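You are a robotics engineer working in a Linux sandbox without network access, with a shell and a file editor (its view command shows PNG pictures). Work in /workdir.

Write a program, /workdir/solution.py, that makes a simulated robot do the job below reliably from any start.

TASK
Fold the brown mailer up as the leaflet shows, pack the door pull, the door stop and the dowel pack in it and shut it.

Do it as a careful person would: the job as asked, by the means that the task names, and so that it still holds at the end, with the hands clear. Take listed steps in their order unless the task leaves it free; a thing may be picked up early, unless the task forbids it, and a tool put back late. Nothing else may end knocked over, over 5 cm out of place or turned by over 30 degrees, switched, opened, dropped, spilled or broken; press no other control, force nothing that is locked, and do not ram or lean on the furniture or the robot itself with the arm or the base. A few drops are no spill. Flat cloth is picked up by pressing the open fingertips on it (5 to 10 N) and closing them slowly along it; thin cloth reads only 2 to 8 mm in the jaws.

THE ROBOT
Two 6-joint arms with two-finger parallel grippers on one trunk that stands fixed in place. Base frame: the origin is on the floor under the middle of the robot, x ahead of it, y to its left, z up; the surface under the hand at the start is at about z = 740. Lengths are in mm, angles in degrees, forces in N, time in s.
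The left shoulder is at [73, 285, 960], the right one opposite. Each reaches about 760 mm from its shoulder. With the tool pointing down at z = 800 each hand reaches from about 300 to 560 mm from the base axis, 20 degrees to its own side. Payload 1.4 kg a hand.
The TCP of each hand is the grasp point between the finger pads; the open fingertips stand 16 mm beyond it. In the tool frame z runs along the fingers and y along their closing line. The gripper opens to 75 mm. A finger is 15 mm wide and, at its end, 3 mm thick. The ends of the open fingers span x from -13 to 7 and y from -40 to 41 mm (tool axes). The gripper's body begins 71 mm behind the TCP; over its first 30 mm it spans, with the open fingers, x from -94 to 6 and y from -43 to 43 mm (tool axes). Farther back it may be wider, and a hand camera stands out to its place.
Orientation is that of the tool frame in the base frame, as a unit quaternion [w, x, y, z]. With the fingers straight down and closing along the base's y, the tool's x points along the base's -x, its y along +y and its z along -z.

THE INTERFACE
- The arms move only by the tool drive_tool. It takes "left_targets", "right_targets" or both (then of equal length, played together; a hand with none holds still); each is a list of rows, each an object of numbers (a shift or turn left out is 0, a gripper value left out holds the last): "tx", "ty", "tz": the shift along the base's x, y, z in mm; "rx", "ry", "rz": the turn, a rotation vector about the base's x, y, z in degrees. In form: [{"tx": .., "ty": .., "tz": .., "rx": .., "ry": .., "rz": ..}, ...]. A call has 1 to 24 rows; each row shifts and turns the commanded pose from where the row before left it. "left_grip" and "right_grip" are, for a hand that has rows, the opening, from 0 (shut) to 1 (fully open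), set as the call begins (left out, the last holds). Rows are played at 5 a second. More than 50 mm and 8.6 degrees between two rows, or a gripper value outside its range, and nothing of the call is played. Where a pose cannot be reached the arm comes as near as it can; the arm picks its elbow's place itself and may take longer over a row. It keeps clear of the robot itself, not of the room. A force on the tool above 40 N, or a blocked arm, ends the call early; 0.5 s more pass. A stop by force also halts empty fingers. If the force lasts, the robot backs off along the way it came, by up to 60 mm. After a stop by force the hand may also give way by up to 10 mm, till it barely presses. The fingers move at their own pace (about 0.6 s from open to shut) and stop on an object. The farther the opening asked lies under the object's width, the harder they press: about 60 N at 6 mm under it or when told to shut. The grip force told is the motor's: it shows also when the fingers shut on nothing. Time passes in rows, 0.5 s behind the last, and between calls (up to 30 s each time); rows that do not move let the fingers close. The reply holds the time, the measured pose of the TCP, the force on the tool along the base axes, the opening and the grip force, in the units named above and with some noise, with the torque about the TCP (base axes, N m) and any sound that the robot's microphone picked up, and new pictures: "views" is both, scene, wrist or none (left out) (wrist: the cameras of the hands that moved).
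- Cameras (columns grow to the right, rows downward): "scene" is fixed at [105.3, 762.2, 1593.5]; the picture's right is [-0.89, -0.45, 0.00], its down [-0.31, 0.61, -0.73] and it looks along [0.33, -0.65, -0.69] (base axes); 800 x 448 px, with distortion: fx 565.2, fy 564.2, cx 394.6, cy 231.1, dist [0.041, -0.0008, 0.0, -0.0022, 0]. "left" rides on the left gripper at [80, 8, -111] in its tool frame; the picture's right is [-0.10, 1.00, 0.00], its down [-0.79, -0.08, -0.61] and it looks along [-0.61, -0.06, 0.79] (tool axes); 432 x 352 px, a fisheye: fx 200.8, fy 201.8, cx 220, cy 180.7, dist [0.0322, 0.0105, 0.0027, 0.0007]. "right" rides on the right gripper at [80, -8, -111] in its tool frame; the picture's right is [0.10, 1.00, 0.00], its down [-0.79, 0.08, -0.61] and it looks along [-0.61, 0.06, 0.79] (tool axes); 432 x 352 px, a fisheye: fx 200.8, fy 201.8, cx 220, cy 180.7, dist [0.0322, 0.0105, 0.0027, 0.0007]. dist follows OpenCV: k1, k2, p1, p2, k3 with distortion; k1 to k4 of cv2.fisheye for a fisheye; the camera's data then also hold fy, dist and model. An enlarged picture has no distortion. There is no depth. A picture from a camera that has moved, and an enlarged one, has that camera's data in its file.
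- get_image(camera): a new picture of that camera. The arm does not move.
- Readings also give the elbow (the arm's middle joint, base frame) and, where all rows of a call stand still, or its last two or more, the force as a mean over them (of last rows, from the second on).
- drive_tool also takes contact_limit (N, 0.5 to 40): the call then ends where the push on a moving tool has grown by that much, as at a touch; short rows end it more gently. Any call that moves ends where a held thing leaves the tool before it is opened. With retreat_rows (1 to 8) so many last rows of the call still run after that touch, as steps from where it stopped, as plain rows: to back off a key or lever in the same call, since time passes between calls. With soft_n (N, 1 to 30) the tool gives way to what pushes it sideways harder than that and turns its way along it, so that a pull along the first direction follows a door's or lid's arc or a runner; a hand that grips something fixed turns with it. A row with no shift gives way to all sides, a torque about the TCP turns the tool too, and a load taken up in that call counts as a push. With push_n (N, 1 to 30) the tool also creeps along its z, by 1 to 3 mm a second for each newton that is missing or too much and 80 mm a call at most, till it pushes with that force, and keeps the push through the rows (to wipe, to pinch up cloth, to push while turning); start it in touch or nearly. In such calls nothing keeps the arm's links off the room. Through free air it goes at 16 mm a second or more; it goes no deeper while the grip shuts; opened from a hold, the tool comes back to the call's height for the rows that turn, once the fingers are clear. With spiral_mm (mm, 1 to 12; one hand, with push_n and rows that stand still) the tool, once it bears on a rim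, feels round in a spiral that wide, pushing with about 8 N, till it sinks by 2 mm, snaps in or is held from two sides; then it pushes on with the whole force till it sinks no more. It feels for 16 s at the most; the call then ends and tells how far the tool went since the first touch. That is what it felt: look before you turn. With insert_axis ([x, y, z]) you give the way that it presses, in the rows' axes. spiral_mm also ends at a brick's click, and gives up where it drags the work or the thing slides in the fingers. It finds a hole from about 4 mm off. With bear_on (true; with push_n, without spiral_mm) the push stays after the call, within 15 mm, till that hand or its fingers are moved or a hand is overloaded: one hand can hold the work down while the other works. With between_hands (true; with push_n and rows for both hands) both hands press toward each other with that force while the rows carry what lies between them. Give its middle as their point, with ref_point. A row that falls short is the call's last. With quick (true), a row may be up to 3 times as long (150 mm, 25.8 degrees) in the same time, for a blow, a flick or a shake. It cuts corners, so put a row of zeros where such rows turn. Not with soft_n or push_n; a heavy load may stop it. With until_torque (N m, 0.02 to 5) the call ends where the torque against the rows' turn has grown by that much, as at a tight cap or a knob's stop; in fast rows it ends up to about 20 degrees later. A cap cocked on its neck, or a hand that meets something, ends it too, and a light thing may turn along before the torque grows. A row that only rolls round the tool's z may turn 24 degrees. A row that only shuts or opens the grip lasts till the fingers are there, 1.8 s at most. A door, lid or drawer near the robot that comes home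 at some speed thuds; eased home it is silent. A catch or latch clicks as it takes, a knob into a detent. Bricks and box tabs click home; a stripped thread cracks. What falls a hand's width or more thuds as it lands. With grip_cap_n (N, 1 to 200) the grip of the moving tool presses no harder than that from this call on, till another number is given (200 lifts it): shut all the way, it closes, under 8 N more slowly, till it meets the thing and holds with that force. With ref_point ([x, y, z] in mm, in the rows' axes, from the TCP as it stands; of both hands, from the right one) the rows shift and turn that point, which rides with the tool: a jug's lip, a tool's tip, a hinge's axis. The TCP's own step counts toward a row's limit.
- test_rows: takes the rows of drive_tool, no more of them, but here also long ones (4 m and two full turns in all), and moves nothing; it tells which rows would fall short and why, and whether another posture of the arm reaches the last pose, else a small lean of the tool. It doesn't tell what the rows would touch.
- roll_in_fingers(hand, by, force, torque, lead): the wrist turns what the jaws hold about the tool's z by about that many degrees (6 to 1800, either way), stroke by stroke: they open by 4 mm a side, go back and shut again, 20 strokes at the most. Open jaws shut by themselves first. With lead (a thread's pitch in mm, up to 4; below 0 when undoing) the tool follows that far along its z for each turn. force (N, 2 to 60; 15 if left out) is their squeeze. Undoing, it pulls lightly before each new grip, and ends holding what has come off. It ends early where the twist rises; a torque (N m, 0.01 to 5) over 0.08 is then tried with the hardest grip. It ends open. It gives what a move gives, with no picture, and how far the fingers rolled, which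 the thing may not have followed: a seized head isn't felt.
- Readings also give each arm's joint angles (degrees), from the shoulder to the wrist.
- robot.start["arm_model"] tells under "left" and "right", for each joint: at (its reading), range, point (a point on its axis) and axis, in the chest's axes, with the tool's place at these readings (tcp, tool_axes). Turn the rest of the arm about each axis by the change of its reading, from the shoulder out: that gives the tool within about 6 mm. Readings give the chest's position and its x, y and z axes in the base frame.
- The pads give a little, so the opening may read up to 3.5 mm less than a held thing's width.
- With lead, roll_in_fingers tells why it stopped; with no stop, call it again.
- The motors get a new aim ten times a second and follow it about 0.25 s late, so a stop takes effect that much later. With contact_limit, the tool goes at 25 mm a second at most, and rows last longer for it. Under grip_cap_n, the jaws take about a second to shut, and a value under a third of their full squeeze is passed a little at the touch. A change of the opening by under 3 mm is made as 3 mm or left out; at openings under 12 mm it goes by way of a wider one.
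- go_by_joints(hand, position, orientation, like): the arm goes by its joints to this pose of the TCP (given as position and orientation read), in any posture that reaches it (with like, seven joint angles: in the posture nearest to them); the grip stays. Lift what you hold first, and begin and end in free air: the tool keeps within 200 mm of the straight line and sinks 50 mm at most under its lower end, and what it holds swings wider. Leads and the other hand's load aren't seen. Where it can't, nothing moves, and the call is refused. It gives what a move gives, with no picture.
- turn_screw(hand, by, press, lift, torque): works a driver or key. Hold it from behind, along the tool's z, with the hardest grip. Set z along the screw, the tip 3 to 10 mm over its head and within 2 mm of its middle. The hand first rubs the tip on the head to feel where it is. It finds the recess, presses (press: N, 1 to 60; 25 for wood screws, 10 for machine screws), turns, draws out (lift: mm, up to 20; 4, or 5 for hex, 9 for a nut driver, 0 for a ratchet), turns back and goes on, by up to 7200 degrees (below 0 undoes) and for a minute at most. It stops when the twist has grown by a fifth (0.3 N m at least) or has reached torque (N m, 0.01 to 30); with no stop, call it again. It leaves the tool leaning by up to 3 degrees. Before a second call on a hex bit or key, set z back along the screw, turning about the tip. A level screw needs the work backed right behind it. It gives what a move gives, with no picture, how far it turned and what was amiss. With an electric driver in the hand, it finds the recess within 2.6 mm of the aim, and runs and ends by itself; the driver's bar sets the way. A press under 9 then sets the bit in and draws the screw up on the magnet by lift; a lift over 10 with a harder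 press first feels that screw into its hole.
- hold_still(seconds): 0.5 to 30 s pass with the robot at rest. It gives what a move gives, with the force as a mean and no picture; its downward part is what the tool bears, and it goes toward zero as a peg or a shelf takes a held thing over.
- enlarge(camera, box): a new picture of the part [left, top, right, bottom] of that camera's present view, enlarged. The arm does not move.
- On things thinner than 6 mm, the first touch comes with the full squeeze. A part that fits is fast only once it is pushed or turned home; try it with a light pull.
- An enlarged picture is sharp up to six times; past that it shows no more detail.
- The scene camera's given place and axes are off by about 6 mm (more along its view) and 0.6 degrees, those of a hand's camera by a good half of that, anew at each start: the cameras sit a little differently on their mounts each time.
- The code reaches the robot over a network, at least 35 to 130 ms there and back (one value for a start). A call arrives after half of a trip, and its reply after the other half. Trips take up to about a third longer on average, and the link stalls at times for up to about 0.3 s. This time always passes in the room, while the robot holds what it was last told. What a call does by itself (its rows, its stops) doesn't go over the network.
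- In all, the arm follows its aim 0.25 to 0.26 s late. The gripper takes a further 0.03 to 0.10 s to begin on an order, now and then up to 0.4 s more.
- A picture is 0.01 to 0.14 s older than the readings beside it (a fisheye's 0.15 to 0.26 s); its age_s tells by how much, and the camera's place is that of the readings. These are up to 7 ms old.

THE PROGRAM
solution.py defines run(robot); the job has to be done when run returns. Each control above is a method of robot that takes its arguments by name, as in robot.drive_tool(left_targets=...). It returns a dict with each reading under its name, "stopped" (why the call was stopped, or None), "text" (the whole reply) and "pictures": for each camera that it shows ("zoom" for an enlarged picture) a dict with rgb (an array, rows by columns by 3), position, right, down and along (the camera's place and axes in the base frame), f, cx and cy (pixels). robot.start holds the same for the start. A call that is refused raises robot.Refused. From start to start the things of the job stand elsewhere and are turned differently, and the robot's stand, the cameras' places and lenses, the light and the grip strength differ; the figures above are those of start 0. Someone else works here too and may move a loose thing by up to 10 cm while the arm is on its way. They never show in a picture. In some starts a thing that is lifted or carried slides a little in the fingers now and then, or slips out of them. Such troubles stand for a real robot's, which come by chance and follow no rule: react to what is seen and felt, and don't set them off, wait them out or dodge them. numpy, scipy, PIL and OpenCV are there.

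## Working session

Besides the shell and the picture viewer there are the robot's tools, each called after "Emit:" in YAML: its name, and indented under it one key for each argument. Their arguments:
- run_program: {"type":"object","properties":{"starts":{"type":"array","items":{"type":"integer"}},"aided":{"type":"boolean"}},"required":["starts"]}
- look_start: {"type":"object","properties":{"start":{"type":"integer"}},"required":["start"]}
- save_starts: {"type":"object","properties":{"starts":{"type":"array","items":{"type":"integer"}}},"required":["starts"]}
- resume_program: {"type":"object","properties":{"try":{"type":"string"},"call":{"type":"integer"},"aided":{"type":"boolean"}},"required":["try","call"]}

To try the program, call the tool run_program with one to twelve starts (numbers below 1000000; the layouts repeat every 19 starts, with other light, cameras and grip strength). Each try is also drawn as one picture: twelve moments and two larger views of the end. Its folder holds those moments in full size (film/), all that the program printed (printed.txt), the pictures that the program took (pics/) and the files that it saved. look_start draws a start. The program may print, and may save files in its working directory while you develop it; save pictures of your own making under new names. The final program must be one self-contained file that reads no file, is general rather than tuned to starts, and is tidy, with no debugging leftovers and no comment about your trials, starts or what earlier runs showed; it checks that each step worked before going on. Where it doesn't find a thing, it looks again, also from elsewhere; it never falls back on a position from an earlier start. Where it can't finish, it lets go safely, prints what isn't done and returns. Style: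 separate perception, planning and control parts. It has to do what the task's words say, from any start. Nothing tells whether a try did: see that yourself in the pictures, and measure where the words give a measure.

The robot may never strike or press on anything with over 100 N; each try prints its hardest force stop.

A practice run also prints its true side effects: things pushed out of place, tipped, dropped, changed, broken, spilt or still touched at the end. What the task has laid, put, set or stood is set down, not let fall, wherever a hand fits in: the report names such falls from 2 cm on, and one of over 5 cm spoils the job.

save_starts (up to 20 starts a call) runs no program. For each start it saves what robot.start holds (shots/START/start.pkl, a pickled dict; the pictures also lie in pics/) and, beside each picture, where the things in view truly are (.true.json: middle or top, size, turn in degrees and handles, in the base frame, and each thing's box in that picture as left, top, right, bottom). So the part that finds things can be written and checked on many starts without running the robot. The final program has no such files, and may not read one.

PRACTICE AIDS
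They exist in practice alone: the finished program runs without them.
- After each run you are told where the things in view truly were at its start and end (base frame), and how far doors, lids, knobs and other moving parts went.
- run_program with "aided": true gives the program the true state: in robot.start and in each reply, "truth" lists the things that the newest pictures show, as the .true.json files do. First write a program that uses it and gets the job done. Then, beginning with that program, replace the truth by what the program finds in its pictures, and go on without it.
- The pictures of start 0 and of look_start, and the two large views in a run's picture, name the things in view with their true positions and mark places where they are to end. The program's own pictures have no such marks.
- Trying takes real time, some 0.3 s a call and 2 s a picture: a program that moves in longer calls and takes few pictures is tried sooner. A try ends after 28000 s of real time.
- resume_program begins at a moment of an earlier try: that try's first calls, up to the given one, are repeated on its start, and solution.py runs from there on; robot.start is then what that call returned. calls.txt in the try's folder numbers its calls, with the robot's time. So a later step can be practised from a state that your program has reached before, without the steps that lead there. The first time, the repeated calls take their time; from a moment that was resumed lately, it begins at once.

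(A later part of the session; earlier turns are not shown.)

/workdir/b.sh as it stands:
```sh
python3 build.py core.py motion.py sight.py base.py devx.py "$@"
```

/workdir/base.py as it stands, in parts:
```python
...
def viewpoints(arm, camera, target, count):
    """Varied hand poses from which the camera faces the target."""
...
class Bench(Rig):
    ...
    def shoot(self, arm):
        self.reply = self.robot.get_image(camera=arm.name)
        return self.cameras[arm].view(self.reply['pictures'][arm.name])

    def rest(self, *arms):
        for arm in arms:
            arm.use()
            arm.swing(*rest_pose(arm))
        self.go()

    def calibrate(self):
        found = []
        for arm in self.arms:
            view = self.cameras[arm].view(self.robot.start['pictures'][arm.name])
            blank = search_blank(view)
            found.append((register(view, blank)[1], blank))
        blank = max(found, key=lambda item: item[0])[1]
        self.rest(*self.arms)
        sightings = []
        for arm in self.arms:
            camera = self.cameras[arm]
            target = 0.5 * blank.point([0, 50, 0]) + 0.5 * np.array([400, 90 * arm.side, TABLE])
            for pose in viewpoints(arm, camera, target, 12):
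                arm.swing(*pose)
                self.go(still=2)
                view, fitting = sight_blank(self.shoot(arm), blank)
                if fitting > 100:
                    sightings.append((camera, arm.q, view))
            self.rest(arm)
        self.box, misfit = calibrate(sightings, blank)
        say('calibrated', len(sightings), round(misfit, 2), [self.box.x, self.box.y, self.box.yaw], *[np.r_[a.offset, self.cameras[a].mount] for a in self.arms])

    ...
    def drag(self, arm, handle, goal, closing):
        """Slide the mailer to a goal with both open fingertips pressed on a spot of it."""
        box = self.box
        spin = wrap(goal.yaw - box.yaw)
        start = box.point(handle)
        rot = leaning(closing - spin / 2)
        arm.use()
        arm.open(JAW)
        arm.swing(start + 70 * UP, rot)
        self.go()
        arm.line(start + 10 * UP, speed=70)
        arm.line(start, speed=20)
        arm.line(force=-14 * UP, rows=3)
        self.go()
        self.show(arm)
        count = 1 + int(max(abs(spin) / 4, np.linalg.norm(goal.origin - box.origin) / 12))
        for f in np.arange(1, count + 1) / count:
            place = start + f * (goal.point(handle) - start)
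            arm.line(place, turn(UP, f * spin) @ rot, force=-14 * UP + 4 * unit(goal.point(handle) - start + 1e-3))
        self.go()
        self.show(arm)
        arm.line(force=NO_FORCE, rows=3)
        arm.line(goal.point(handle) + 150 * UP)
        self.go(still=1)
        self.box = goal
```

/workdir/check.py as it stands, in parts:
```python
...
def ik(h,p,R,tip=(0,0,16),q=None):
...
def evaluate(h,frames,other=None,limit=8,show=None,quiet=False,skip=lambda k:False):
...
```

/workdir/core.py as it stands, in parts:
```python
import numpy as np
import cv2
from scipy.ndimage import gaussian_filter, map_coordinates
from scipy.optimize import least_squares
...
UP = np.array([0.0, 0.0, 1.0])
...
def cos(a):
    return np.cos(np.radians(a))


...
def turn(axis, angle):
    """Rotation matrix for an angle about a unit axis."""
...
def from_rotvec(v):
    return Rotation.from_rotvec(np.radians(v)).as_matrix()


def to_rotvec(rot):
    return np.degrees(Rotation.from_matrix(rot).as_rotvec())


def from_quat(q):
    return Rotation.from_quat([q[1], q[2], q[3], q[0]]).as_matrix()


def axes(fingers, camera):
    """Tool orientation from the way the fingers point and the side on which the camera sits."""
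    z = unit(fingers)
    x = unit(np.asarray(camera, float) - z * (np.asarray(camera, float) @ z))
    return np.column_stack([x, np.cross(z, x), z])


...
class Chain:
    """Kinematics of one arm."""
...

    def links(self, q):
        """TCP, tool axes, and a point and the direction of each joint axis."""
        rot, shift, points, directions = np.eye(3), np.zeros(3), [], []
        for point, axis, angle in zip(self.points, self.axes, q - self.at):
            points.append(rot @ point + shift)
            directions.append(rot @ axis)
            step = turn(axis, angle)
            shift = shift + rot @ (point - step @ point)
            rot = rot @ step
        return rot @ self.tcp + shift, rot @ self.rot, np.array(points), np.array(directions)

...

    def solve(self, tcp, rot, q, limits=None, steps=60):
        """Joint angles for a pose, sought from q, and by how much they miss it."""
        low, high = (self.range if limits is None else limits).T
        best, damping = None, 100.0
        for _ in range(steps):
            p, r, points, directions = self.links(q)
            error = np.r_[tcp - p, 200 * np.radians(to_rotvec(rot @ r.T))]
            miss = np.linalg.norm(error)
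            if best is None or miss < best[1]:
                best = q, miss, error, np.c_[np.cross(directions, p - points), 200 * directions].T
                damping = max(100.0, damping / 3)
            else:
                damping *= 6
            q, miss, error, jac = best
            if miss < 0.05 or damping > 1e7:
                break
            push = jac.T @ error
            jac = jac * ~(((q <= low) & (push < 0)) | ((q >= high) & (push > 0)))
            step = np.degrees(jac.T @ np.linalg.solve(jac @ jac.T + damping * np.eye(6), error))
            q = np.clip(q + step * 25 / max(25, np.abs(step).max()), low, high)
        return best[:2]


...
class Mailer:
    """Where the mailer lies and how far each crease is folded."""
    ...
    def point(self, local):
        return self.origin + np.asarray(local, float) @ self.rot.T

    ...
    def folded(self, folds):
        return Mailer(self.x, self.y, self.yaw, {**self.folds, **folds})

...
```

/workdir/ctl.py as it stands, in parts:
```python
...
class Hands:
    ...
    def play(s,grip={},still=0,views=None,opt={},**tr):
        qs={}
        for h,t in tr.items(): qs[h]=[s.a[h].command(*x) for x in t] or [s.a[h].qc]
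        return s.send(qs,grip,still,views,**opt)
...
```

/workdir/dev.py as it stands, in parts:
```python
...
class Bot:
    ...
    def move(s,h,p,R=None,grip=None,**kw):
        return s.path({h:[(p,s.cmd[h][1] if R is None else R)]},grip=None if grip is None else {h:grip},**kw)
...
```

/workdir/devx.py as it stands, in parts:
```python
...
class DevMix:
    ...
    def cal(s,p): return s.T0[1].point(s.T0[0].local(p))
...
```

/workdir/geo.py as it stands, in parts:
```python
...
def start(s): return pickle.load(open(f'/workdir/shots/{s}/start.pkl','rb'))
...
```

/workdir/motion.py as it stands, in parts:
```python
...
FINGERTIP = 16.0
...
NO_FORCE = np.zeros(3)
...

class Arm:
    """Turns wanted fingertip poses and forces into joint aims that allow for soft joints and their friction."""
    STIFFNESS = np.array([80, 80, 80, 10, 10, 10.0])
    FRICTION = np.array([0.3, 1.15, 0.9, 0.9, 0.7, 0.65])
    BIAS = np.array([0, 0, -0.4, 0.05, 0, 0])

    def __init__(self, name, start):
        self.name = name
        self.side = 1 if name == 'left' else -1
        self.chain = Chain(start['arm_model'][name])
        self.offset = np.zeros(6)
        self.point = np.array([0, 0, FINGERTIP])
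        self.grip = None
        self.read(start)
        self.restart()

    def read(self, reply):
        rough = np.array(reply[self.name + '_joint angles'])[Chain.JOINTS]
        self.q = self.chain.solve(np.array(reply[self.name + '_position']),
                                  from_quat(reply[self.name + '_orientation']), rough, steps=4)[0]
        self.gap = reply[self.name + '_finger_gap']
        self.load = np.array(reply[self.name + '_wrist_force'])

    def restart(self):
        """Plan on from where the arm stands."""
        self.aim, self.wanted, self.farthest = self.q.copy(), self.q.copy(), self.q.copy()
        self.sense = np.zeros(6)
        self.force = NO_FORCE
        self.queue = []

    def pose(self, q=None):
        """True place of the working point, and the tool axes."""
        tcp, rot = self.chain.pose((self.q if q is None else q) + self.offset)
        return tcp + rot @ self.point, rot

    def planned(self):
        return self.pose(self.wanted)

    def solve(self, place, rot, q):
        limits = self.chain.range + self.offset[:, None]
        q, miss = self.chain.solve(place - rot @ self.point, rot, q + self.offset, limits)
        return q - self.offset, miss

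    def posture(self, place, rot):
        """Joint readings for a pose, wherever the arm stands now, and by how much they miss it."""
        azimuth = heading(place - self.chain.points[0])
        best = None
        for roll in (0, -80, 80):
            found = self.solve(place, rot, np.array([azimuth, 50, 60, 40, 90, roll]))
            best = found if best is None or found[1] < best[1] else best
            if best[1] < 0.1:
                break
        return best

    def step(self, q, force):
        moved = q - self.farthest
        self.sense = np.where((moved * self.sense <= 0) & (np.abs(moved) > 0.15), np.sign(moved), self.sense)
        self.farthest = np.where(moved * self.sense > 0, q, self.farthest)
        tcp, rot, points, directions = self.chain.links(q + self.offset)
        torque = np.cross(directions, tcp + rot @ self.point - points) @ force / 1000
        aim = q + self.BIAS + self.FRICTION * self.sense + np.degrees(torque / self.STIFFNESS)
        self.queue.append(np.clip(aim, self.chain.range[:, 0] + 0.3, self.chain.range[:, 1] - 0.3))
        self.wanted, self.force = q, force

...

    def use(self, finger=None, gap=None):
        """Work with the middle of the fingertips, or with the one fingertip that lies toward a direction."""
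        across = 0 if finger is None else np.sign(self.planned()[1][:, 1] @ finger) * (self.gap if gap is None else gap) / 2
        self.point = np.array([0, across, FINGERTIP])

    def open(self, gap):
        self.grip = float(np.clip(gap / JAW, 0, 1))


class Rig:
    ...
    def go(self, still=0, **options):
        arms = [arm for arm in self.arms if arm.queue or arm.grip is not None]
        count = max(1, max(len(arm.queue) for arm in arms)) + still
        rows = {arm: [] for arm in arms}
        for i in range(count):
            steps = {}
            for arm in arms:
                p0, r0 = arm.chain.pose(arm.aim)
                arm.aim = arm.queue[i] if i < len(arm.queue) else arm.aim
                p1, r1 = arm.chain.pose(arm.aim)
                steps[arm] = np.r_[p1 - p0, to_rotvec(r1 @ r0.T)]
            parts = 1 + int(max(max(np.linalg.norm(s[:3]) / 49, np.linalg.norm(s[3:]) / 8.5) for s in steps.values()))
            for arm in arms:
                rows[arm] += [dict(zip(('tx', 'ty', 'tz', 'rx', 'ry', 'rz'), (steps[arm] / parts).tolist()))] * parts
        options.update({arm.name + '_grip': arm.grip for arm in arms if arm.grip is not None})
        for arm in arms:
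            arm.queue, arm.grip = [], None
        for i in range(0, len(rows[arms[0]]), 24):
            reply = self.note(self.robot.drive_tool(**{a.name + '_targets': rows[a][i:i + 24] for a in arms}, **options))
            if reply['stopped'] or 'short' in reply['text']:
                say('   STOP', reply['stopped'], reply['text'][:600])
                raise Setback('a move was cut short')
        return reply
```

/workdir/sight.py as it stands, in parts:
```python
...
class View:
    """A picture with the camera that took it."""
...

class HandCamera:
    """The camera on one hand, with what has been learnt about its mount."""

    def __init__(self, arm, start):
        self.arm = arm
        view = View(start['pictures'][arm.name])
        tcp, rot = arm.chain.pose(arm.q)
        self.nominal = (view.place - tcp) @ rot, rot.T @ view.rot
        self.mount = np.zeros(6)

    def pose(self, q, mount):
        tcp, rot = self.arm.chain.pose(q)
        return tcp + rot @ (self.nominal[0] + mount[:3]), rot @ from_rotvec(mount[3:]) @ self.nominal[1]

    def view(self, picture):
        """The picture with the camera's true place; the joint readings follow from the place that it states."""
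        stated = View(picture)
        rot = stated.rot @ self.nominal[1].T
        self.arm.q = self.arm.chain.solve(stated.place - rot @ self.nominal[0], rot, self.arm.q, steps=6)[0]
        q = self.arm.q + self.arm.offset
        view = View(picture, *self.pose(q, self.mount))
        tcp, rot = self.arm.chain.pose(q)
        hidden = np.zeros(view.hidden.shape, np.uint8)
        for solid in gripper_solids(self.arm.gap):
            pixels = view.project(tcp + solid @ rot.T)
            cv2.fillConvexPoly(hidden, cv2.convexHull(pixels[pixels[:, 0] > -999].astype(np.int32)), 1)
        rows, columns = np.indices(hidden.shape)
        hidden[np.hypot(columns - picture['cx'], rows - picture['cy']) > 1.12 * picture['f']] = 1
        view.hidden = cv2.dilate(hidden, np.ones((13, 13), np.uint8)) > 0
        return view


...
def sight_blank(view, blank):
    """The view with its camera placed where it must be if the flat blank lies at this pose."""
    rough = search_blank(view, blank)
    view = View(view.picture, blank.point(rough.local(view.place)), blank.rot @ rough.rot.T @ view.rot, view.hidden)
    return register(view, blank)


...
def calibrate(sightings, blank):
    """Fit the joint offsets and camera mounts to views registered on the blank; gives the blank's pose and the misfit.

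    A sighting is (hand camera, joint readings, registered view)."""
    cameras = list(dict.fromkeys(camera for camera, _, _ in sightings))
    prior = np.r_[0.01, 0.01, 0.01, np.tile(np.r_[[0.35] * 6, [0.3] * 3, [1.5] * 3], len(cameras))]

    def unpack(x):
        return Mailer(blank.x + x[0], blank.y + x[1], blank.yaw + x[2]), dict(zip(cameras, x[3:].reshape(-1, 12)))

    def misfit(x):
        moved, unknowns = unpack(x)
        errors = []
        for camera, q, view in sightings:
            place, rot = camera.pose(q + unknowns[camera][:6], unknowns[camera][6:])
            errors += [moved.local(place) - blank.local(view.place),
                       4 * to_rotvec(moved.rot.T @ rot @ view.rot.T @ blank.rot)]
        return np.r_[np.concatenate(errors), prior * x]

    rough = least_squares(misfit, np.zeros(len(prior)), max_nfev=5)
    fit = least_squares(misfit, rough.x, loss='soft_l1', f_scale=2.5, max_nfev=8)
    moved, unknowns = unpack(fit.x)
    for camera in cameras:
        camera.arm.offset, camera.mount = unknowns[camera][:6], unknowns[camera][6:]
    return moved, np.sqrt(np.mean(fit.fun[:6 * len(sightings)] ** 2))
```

```bash
cd /workdir && cat > a5.py <<'E'
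from core import *
import pickle,geo
np.set_printoptions(precision=2,suppress=True,linewidth=200)
KP=np.array([80,80,80,10,10,10.])
def grav(c,q):
    p,R,pts,axs=c.links(q)
    ms=[(1,1.2,(pts[1]+pts[2])/2),(2,1.0,(pts[2]+pts[3])/2),(3,0.45,pts[3]*.3+pts[4]*.7),(4,.35,pts[5]),(5,.7,pts[5]+R[:,2]*40)]
    return np.array([sum(np.cross(x-pts[j],[0,0,-9.81e-3*m])@axs[j] for i,m,x in ms if i>=j) for j in range(6)])
def tw(w,t,o,tip): return np.r_[t+np.cross(np.radians(w),tip-o),4*np.array(w,float)]
S=[]
for s in(13,17,4):
    L=pickle.load(open(f'runs/029_start{s}/cal.pkl','rb'))
    for h in('left','right'):
        c=Chain(geo.start(s)['arm_model'][h]);D=[d for d in L if d['h']==h]
        e=np.array([d['aim']-d['q'] for d in D]);sg=np.array([d['sense'] for d in D]);G=np.array([grav(c,d['q']) for d in D])
        fit=[np.linalg.lstsq(np.c_[sg[:,j],np.ones(len(D))],e[:,j],rcond=None)[0] for j in range(6)];fit=np.array(fit)
        if __name__=='__main__':print(s,h[0],'fr',fit[:,0],'bias',fit[:,1],'res',(e-sg*fit[:,0]-fit[:,1]).std(0))
        D=[d for d in D if d['n']>110];off=np.zeros(6)
        for it in range(3):
          rows=[]
          for d in D:
            q=d['q']+off;p,R,pts,axs=c.links(q);P=p+R@d['nom'][0];Rc=R@d['nom'][1];tip=p+R@[0,0,16]
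            dR=d['R']@Rc.T;y=np.r_[d['P']+dR@(tip-P)-tip,4*to_rotvec(dR)];Z=np.zeros(3);I=np.eye(3)
            jo=np.array([tw(a,Z,o,tip) for a,o in zip(axs,pts)]).T
            Rl=[np.eye(3)]
            for i in range(6):Rl.append(Rl[-1]@turn(c.axes[i],q[i]-c.at[i]))
            g=grav(c,q);tau=KP*np.radians(d['aim']-d['q'])
            B=dict(off=jo,camt=np.array([tw(Z,R[:,k],P,tip) for k in range(3)]).T,camr=np.array([tw(R[:,k],Z,P,tip) for k in range(3)]).T,
              baset=np.array([tw(Z,I[k],P,tip) for k in range(3)]).T,baser=np.array([tw(I[k],Z,pts[0],tip) for k in range(3)]).T,
              blank=np.array([tw(Z,I[0],P,tip),tw(Z,I[1],P,tip),tw(I[2],Z,np.array([400,0,740]),tip)]).T,
              linkt=np.array([tw(Z,Rl[i][:,k],P,tip) for i in range(1,6) for k in range(3)]).T,
              linkr=np.array([tw(Rl[i][:,k],Z,pts[i],tip) for i in range(1,6) for k in range(3)]).T,
              sin=np.c_[jo*np.sin(np.radians(q)),jo*np.cos(np.radians(q))],sin2=np.c_[jo*np.sin(np.radians(2*q)),jo*np.cos(np.radians(2*q))],
              gain=jo*np.radians(q-[0,30,90,50,90,0]),sag=jo*g,
              zoom=np.r_[d['P']-tip,0,0,0][:,None]*0+np.r_[Rc[:,2]*(d['P'][2]-740)/max(.3,-Rc[2,2]),0,0,0][:,None])
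            U=np.c_[jo*g,jo*tau,jo*np.tanh((g-tau)/.05),jo*np.tanh(g/.2)]
            rows.append((y,B,U))
          A=np.array([np.c_[B['off']*3,B['camt']*3,B['camr']*.5,B['blank']] for y,B,U in rows]).reshape(-1,15);Y=np.array([r[0] for r in rows]).ravel()
          if it<2:off=off+3*np.linalg.solve(A.T@A+np.eye(15)*.1,A.T@Y)[:6]
        S.append(rows)
def uni(pri,cols):
    H=np.zeros((len(cols),)*2);b=np.zeros(len(cols))
    for rows in S:
        A=np.concatenate([np.concatenate([B[k]*v for k,v in pri.items()],1) for y,B,U in rows]);U=np.concatenate([r[2][:,cols] for r in rows]);Y=np.concatenate([r[0] for r in rows])
        W=np.linalg.inv(A@A.T+.5*np.eye(len(Y)));H+=U.T@W@U;b+=U.T@W@Y
    u=np.zeros(24);u[cols]=np.linalg.solve(H+np.eye(len(cols))*1,b);return u
def cv(pri,u=np.zeros(24),n=12):
    E=[];rng=np.random.default_rng(0)
    for rows in S:
        A=np.array([np.concatenate([B[k]*v for k,v in pri.items()],1) for y,B,*_ in rows]);Y=np.array([y-U@u for y,B,U in rows]);e=[]
        for t in range(40):
            p=rng.permutation(len(rows));a=A[p[:n]].reshape(-1,A.shape[2]);x=np.linalg.solve(a.T@a/.5+np.eye(a.shape[1]),a.T@Y[p[:n]].ravel()/.5);e.append(Y[p[n:]]-A[p[n:]]@x)
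        e=np.concatenate(e);E.append([np.sqrt((e[:,:3]**2).sum(1).mean()),np.sqrt((e[:,3:]**2).sum(1).mean())/4])
    return np.array(E).T.ravel()
if __name__=='__main__':
  print([len(r) for r in S])
  b=dict(off=3,camt=3,camr=.5,blank=10);print('off',cv(b))
  for cols in(list(range(12)),list(range(6))+list(range(12,18)),list(range(24))):
    u=uni(b,cols);print(u.reshape(4,6),cv(b,u))
  u=uni(b,list(range(18)))
  for k,v in(('baset',3),('baser',.5),('linkt',1),('linkr',.3),('sin',.7),('sin2',.3),('gain',.5),('sag',.2),('zoom',.01)):print(k,v,cv({**b,k:v},u))
E
python3 a5.py
```

```text
13 l fr [0.29 1.36 0.85 0.66 0.85 0.62] bias [-0.07 -0.16 -0.18  0.   -0.   -0.19] res [0.1  0.18 0.3  0.18 0.17 0.17]
13 r fr [0.37 1.18 0.91 0.68 0.8  0.29] bias [-0.03 -0.22  0.01 -0.01 -0.02  0.19] res [0.15 0.28 0.38 0.27 0.14 0.14]
17 l fr [0.33 1.31 0.95 0.83 0.91 0.61] bias [ 0.07  0.04 -0.55  0.14  0.    0.08] res [0.13 0.37 0.52 0.35 0.2  0.19]
17 r fr [0.37 1.05 0.79 0.74 0.87 0.45] bias [-0.18  0.1  -0.2  -0.04 -0.1  -0.15] res [0.12 0.31 0.34 0.31 0.21 0.18]
4 l fr [0.38 1.33 0.92 0.69 0.8  0.75] bias [ 0.09  0.06 -0.49  0.16  0.    0.02] res [0.09 0.21 0.37 0.33 0.13 0.1 ]
4 r fr [0.4  1.25 0.83 0.64 0.76 0.38] bias [ 0.06  0.01 -0.07 -0.17 -0.01  0.16] res [0.19 0.25 0.31 0.28 0.21 0.26]
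[20, 20, 18, 20, 20, 19]
off [2.39 1.91 2.26 1.6  1.99 2.83 0.4  0.47 0.31 0.37 0.27 0.57]
[[ 0.    0.04  0.03  0.41 -0.41 -0.  ]
 [-0.33 -0.03 -0.04 -0.24 -0.63 -0.19]
 [ 0.    0.    0.    0.    0.    0.  ]
 [ 0.    0.    0.    0.    0.    0.  ]] [1.62 1.43 1.75 1.18 1.34 2.3  0.31 0.37 0.27 0.25 0.2  0.5 ]
[[ 0.    0.03  0.03  0.27 -0.63 -0.  ]
 [ 0.    0.    0.    0.    0.    0.  ]
 [ 0.17  0.01 -0.22  0.1   0.14  0.01]
 [ 0.    0.    0.    0.    0.    0.  ]] [1.53 1.37 1.62 1.3  1.44 2.32 0.32 0.36 0.25 0.23 0.2  0.48]
[[ 0.    0.03  0.01  0.27 -0.86 -0.  ]
 [-0.08 -0.03 -0.03 -0.14 -0.48 -0.65]
 [ 0.14 -0.02 -0.12  0.1   0.08 -0.08]
 [ 0.   -0.02 -0.12  0.01  0.09 -0.  ]] [1.51 1.32 1.65 1.23 1.31 2.3  0.29 0.35 0.24 0.22 0.2  0.48]
baset 3 [1.53 1.32 1.66 1.2  1.24 2.32 0.29 0.36 0.23 0.21 0.2  0.48]
baser 0.5 [1.3  1.28 1.16 1.22 1.13 1.49 0.3  0.24 0.16 0.22 0.19 0.27]
linkt 1 [1.43 1.2  1.35 1.23 1.15 2.   0.29 0.36 0.21 0.22 0.2  0.44]
linkr 0.3 [1.51 1.43 1.63 1.21 1.27 2.45 0.3  0.29 0.2  0.22 0.19 0.36]
sin 0.7 [1.63 1.47 1.81 1.29 1.28 2.42 0.31 0.36 0.26 0.22 0.2  0.45]
sin2 0.3 [1.62 1.55 1.86 1.3  1.3  2.43 0.31 0.36 0.26 0.22 0.21 0.46]
gain 0.5 [1.58 1.41 1.73 1.24 1.26 2.39 0.31 0.34 0.25 0.22 0.19 0.44]
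sag 0.2 [1.54 1.38 1.66 1.22 1.22 2.42 0.29 0.35 0.24 0.21 0.2  0.46]
zoom 0.01 [1.5  1.33 1.69 1.25 1.34 2.43 0.29 0.36 0.24 0.21 0.2  0.48]
```

```bash
cd /workdir && sed -e 's|U=np.c_\[jo\*g,jo\*tau,.*|U=np.c_[jo*(np.cross(p+R@[-40,0,-110]-pts,[0,0,-1e-3])*axs).sum(1)*10,jo*d["sense"],jo*np.tanh(-tau/.05),jo*np.tanh(g/.2)]|' a5.py | sed -e '/^if __name__/,$d' -e '/if __name__/d' > a6.py && cat >> a6.py <<'E'
b=dict(off=3,camt=3,camr=.5,blank=10,baser=.5);print('off',cv(b))
for cols in(list(range(12)),list(range(6,12)),list(range(12,18)),[1,2,3]+list(range(6,12)),[1,2,3]+list(range(12,18))):
    u=uni(b,cols);print(u.reshape(4,6)[:3].ravel(),'\n  ',cv(b,u))
u=uni(b,[1,2,3]+list(range(6,12)))
for n in(6,8,10,14):print(n,cv(b,u,n))
print(cv({**b,'linkt':1},u),cv({**b,'linkt':1,'baset':2},u))
E
python3 a6.py
```

```text
off [2.18 1.77 2.02 1.65 1.85 2.12 0.41 0.38 0.26 0.37 0.25 0.38]
[ 0.    0.09  0.09  0.45  0.42  0.23 -0.19 -0.07 -0.04 -0.03 -0.09 -0.01  0.    0.    0.    0.    0.    0.  ] 
   [1.24 1.2  1.22 0.99 0.93 1.51 0.29 0.27 0.15 0.22 0.16 0.27]
[ 0.    0.    0.    0.    0.    0.   -0.2  -0.06 -0.05 -0.09 -0.1  -0.    0.    0.    0.    0.    0.    0.  ] 
   [1.38 1.34 1.33 1.13 1.03 1.62 0.27 0.31 0.17 0.28 0.17 0.31]
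[0.   0.   0.   0.   0.   0.   0.   0.   0.   0.   0.   0.   0.19 0.06 0.06 0.1  0.1  0.  ] 
   [1.36 1.41 1.29 1.33 1.03 1.64 0.27 0.32 0.17 0.29 0.17 0.31]
[ 0.    0.08  0.07  0.43  0.    0.   -0.19 -0.07 -0.04 -0.03 -0.11 -0.01  0.    0.    0.    0.    0.    0.  ] 
   [1.24 1.23 1.26 0.99 0.99 1.52 0.29 0.26 0.16 0.23 0.17 0.28]
[0.   0.08 0.05 0.46 0.   0.   0.   0.   0.   0.   0.   0.   0.19 0.06 0.04 0.03 0.11 0.01] 
   [1.23 1.27 1.22 1.17 1.   1.56 0.29 0.26 0.16 0.24 0.16 0.29]
6 [1.48 1.44 1.5  1.19 1.12 1.87 0.32 0.3  0.19 0.26 0.19 0.34]
8 [1.35 1.29 1.37 1.09 1.04 1.62 0.29 0.28 0.17 0.25 0.18 0.3 ]
10 [1.29 1.26 1.3  1.02 1.01 1.58 0.29 0.27 0.16 0.24 0.17 0.28]
14 [1.22 1.17 1.21 0.97 0.96 1.39 0.29 0.26 0.16 0.23 0.16 0.27]
[1.29 1.16 1.15 1.01 0.97 1.61 0.29 0.26 0.15 0.23 0.17 0.27] [1.29 1.14 1.16 1.02 0.95 1.6  0.29 0.26 0.15 0.23 0.17 0.27]
```

```bash
cd /workdir && python3 - <<'E'
t=open('core.py').read()
t=t.replace('''    def links(self, q):''','''    def corrected(self, errors):
        """This chain with offsets in its six joints and a tilt of its mount."""
        chain, tilt, foot = copy.copy(self), from_rotvec(errors[6:9]), self.points[0]
        chain.at = self.at - errors[:6]
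        chain.points, chain.tcp = foot + (self.points - foot) @ tilt.T, foot + tilt @ (self.tcp - foot)
        chain.axes, chain.rot = self.axes @ tilt.T, tilt @ self.rot
        return chain

    def links(self, q):''').replace("import numpy as np\nimport cv2\n","import copy\n\nimport cv2\nimport numpy as np\n")
t=t.replace("def solve(self, tcp, rot, q, limits=None, steps=60):","def solve(self, tcp, rot, q, steps=60):").replace("(self.range if limits is None else limits).T","self.range.T")
open('core.py','w').write(t)

t=open('motion.py').read()
a=t.index("class Arm:");b=t.index("    def posture(")
t=t[:a]+'''class Arm:
    """Turns wanted fingertip poses and forces into joint aims that allow for soft joints, friction and play."""
    STIFFNESS = np.array([80, 80, 80, 10, 10, 10.0])
    FRICTION = np.array([0.35, 1.25, 0.88, 0.7, 0.82, 0.52])
    PLAY = np.array([0.19, 0.06, 0.05, 0.08, 0.1, 0.0])

    def __init__(self, name, start):
        self.name = name
        self.side = 1 if name == 'left' else -1
        self.stated = self.chain = Chain(start['arm_model'][name])
        self.bias = np.array([0, 0, -0.25, 0, 0, 0])
        self.point = np.array([0, 0, FINGERTIP])
        self.grip = None
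        self.read(start)
        self.restart()

    def read(self, reply):
        rough = np.array(reply[self.name + '_joint angles'])[Chain.JOINTS]
        self.reading = self.stated.solve(np.array(reply[self.name + '_position']),
                                         from_quat(reply[self.name + '_orientation']), rough, steps=4)[0]
        self.gap = reply[self.name + '_finger_gap']
        self.load = np.array(reply[self.name + '_wrist_force'])

    def restart(self):
        """Plan on from where the arm stands."""
        self.aim = self.wanted = self.farthest = self.reading
        self.sense = np.zeros(6)
        self.force = NO_FORCE
        self.queue = []

    @property
    def q(self):
        """The joint angles, which trail their motors by the play."""
        return self.reading - self.PLAY * self.sense

    def pose(self, q=None):
        """Place of the working point, and the tool axes."""
        tcp, rot = self.chain.pose(self.q if q is None else q)
        return tcp + rot @ self.point, rot

    def planned(self):
        return self.pose(self.wanted)

    def solve(self, place, rot, q):
        return self.chain.solve(place - rot @ self.point, rot, q)

'''+t[b:]
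t=t.replace("self.chain.links(q + self.offset)","self.chain.links(q)").replace("aim = q + self.BIAS + self.FRICTION * self.sense +","aim = q + self.bias + (self.FRICTION + self.PLAY) * self.sense +")
t=t.replace("arm.chain.pose(arm.aim)","arm.stated.pose(arm.aim)")
t=t.replace('''    def use(self, finger''','''    def correct(self):
        """Queue a nudge that takes out what is left of the error at the end of a free move."""
        error = self.wanted - self.q
        sense = np.where(np.abs(error) > 0.1, np.sign(error), self.sense)
        nudge = np.where(np.abs(error) > 0.1, error + 0.8 * (self.FRICTION + self.PLAY) * (sense - self.sense), 0)
        self.queue.append(self.aim + nudge)
        self.sense, self.farthest = sense, self.wanted

    def use(self, finger''')
t+='''
    def settle(self, arm, tolerance=1.5):
        """Play what is queued and bring the arm onto its planned place."""
        self.go(still=2)
        for _ in range(3):
            if np.linalg.norm(arm.pose()[0] - arm.planned()[0]) > tolerance:
                arm.correct()
                self.go(still=2)
'''
open('motion.py','w').write(t)

t=open('sight.py').read()
a=t.index("class HandCamera:");b=t.index("        hidden = np.zeros(view.hidden.shape")
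t=t[:a]+'''class HandCamera:
    """The camera on one hand, with what has been learnt about its mount."""

    def __init__(self, arm, start):
        self.arm = arm
        view = View(start['pictures'][arm.name])
        tcp, rot = arm.stated.pose(arm.reading)
        self.nominal = (view.place - tcp) @ rot, rot.T @ view.rot
        self.mount = np.zeros(6)

    def pose(self, tcp, rot, mount):
        return tcp + rot @ (self.nominal[0] + mount[:3]), rot @ from_rotvec(mount[3:]) @ self.nominal[1]

    def view(self, picture):
        """The picture with the camera's true place; the joint readings follow from the place that it states."""
        arm, stated = self.arm, View(picture)
        rot = stated.rot @ self.nominal[1].T
        arm.reading = arm.stated.solve(stated.place - rot @ self.nominal[0], rot, arm.reading, steps=6)[0]
        tcp, rot = arm.chain.pose(arm.q)
        view = View(picture, *self.pose(tcp, rot, self.mount))
'''+t[b:]
t=t.replace("np.r_[[0.35] * 6, [0.3] * 3, [1.5] * 3]","np.r_[[0.25] * 6, [1.4] * 3, [0.25] * 3, [1.4] * 3]").replace("reshape(-1, 12)","reshape(-1, 15)")
t=t.replace('''        errors = []
''','''        chains = {camera: camera.arm.stated.corrected(unknowns[camera]) for camera in cameras}
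        errors = []
''').replace("camera.pose(q + unknowns[camera][:6], unknowns[camera][6:])","camera.pose(*chains[camera].pose(q), unknowns[camera][9:])")
t=t.replace("camera.arm.offset, camera.mount = unknowns[camera][:6], unknowns[camera][6:]","camera.arm.chain, camera.mount = camera.arm.stated.corrected(unknowns[camera]), unknowns[camera][9:]")
open('sight.py','w').write(t)

t=open('base.py').read()
t=t.replace("viewpoints(arm, camera, target, 12):","viewpoints(arm, camera, target, 10):").replace("""                self.go(still=2)
                view, fitting = sight_blank(self.shoot(arm), blank)
""","""                self.go(still=2)
                view, fitting = sight_blank(self.shoot(arm), blank)
                lags.append(arm.wanted - arm.q)
""").replace("            camera = self.cameras[arm]\n","            camera, lags = self.cameras[arm], []\n").replace("""            self.rest(arm)
        self.box""","""            arm.bias = arm.bias + 0.7 * np.mean(lags, 0)
            self.rest(arm)
        self.box""").replace("np.r_[a.offset, self.cameras[a].mount]","np.r_[a.stated.at - a.chain.at, self.cameras[a].mount]")
t=t.replace("force=-14 * UP, rows","force=-12 * UP, rows").replace("force=-14 * UP + 4 *","force=-12 * UP + 6.5 *")
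open('base.py','w').write(t)
E
cat > g2.py <<'E'
from check import *
import sys
def onback(th,u,r,off=0,lid=0):
    "point on the outer face of back wall / lid"
    d=np.array([0,cos(th),sin(th)]);n=np.array([0,sin(th),-cos(th)])
    if r<=73:return np.array([u,64,1.5])+d*r+n*off
    d2=np.array([0,cos(th+lid),sin(th+lid)]);n2=np.array([0,sin(th+lid),-cos(th+lid)])
    return np.array([u,64,1.5])+d*73+d2*(r-73)+n2*off
def interp(keys,a):
    "keys: [(angle,fingers,camera)]"
    from scipy.spatial.transform import Slerp
    return Slerp([k[0] for k in keys],Rotation.from_matrix([axes(k[1],k[2]) for k in keys]))(np.clip(a,keys[0][0],keys[-1][0])).as_matrix()
if __name__=='__main__':
 for b in(Mailer(400,-20,-125,{'front':27}),Mailer(450,-60,-125,{'front':27}),Mailer(370,-20,-125,{'front':27})):
  for tilt in(0,20):
    hq,e=ik('left',b.point((-225,-20,3)),b.rot@axes((0,sin(tilt),-cos(tilt)),(0,-1,0)));print('holder',hq,e)
  keys=[(29,(-.9,-.35,-.25),(0,0,1)),(70,(-.75,-.5,-.4),(0,-.7,1)),(110,(-.35,-.55,-.75),(0,-1,0)),(160,(-.2,-.1,-1),(0,-1,0))]
  fr=[(b.point(onback(a,60,np.interp(a,[80,125],[205,55]),np.interp(a,[29,70],[16,6]))),b.rot@interp(keys,a),(0,0,16),0,b.folded({'back':a})) for a in range(29,166,12)]
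  evaluate('right',fr,{'left':(hq,60)},show=[0,4,7,11] if b.x==400 else None)
E
python3 g2.py
```

```text
holder [ 17.   68.4  48.6  63.   90.  -18. ] 0.012043917932648918
holder [ 14.4  47.6  89.4  24.1  83.1 -19.4] 0.00122273836631617
miss 0.0 margin 13 J5@0 r/f-/tuck 2@3 | r/f+/tuck 5@3 | r/f-/lid 7@5
holder [ 19.4  85.5  13.7  75.7  90.  -15.9] 23.20283963569787
holder [ 17.4  60.3  64.7  35.9  84.1 -16.6] 0.00822877283948052
miss 5.2 margin 0 J4@2 r/f-/tuck 1@1 | r/f+/tuck 4@2 | r/f-/lid 7@5
holder [ 18.   59.8  65.7  54.5  90.  -17. ] 0.0033703840056491185
holder [ 15.5  42.4  99.4  19.2  83.4 -18.4] 0.0025447614392027384
miss 0.0 margin 13 J5@0 r/f-/tuck 2@3 | r/f+/tuck 5@3 | r/f-/lid 7@5
```

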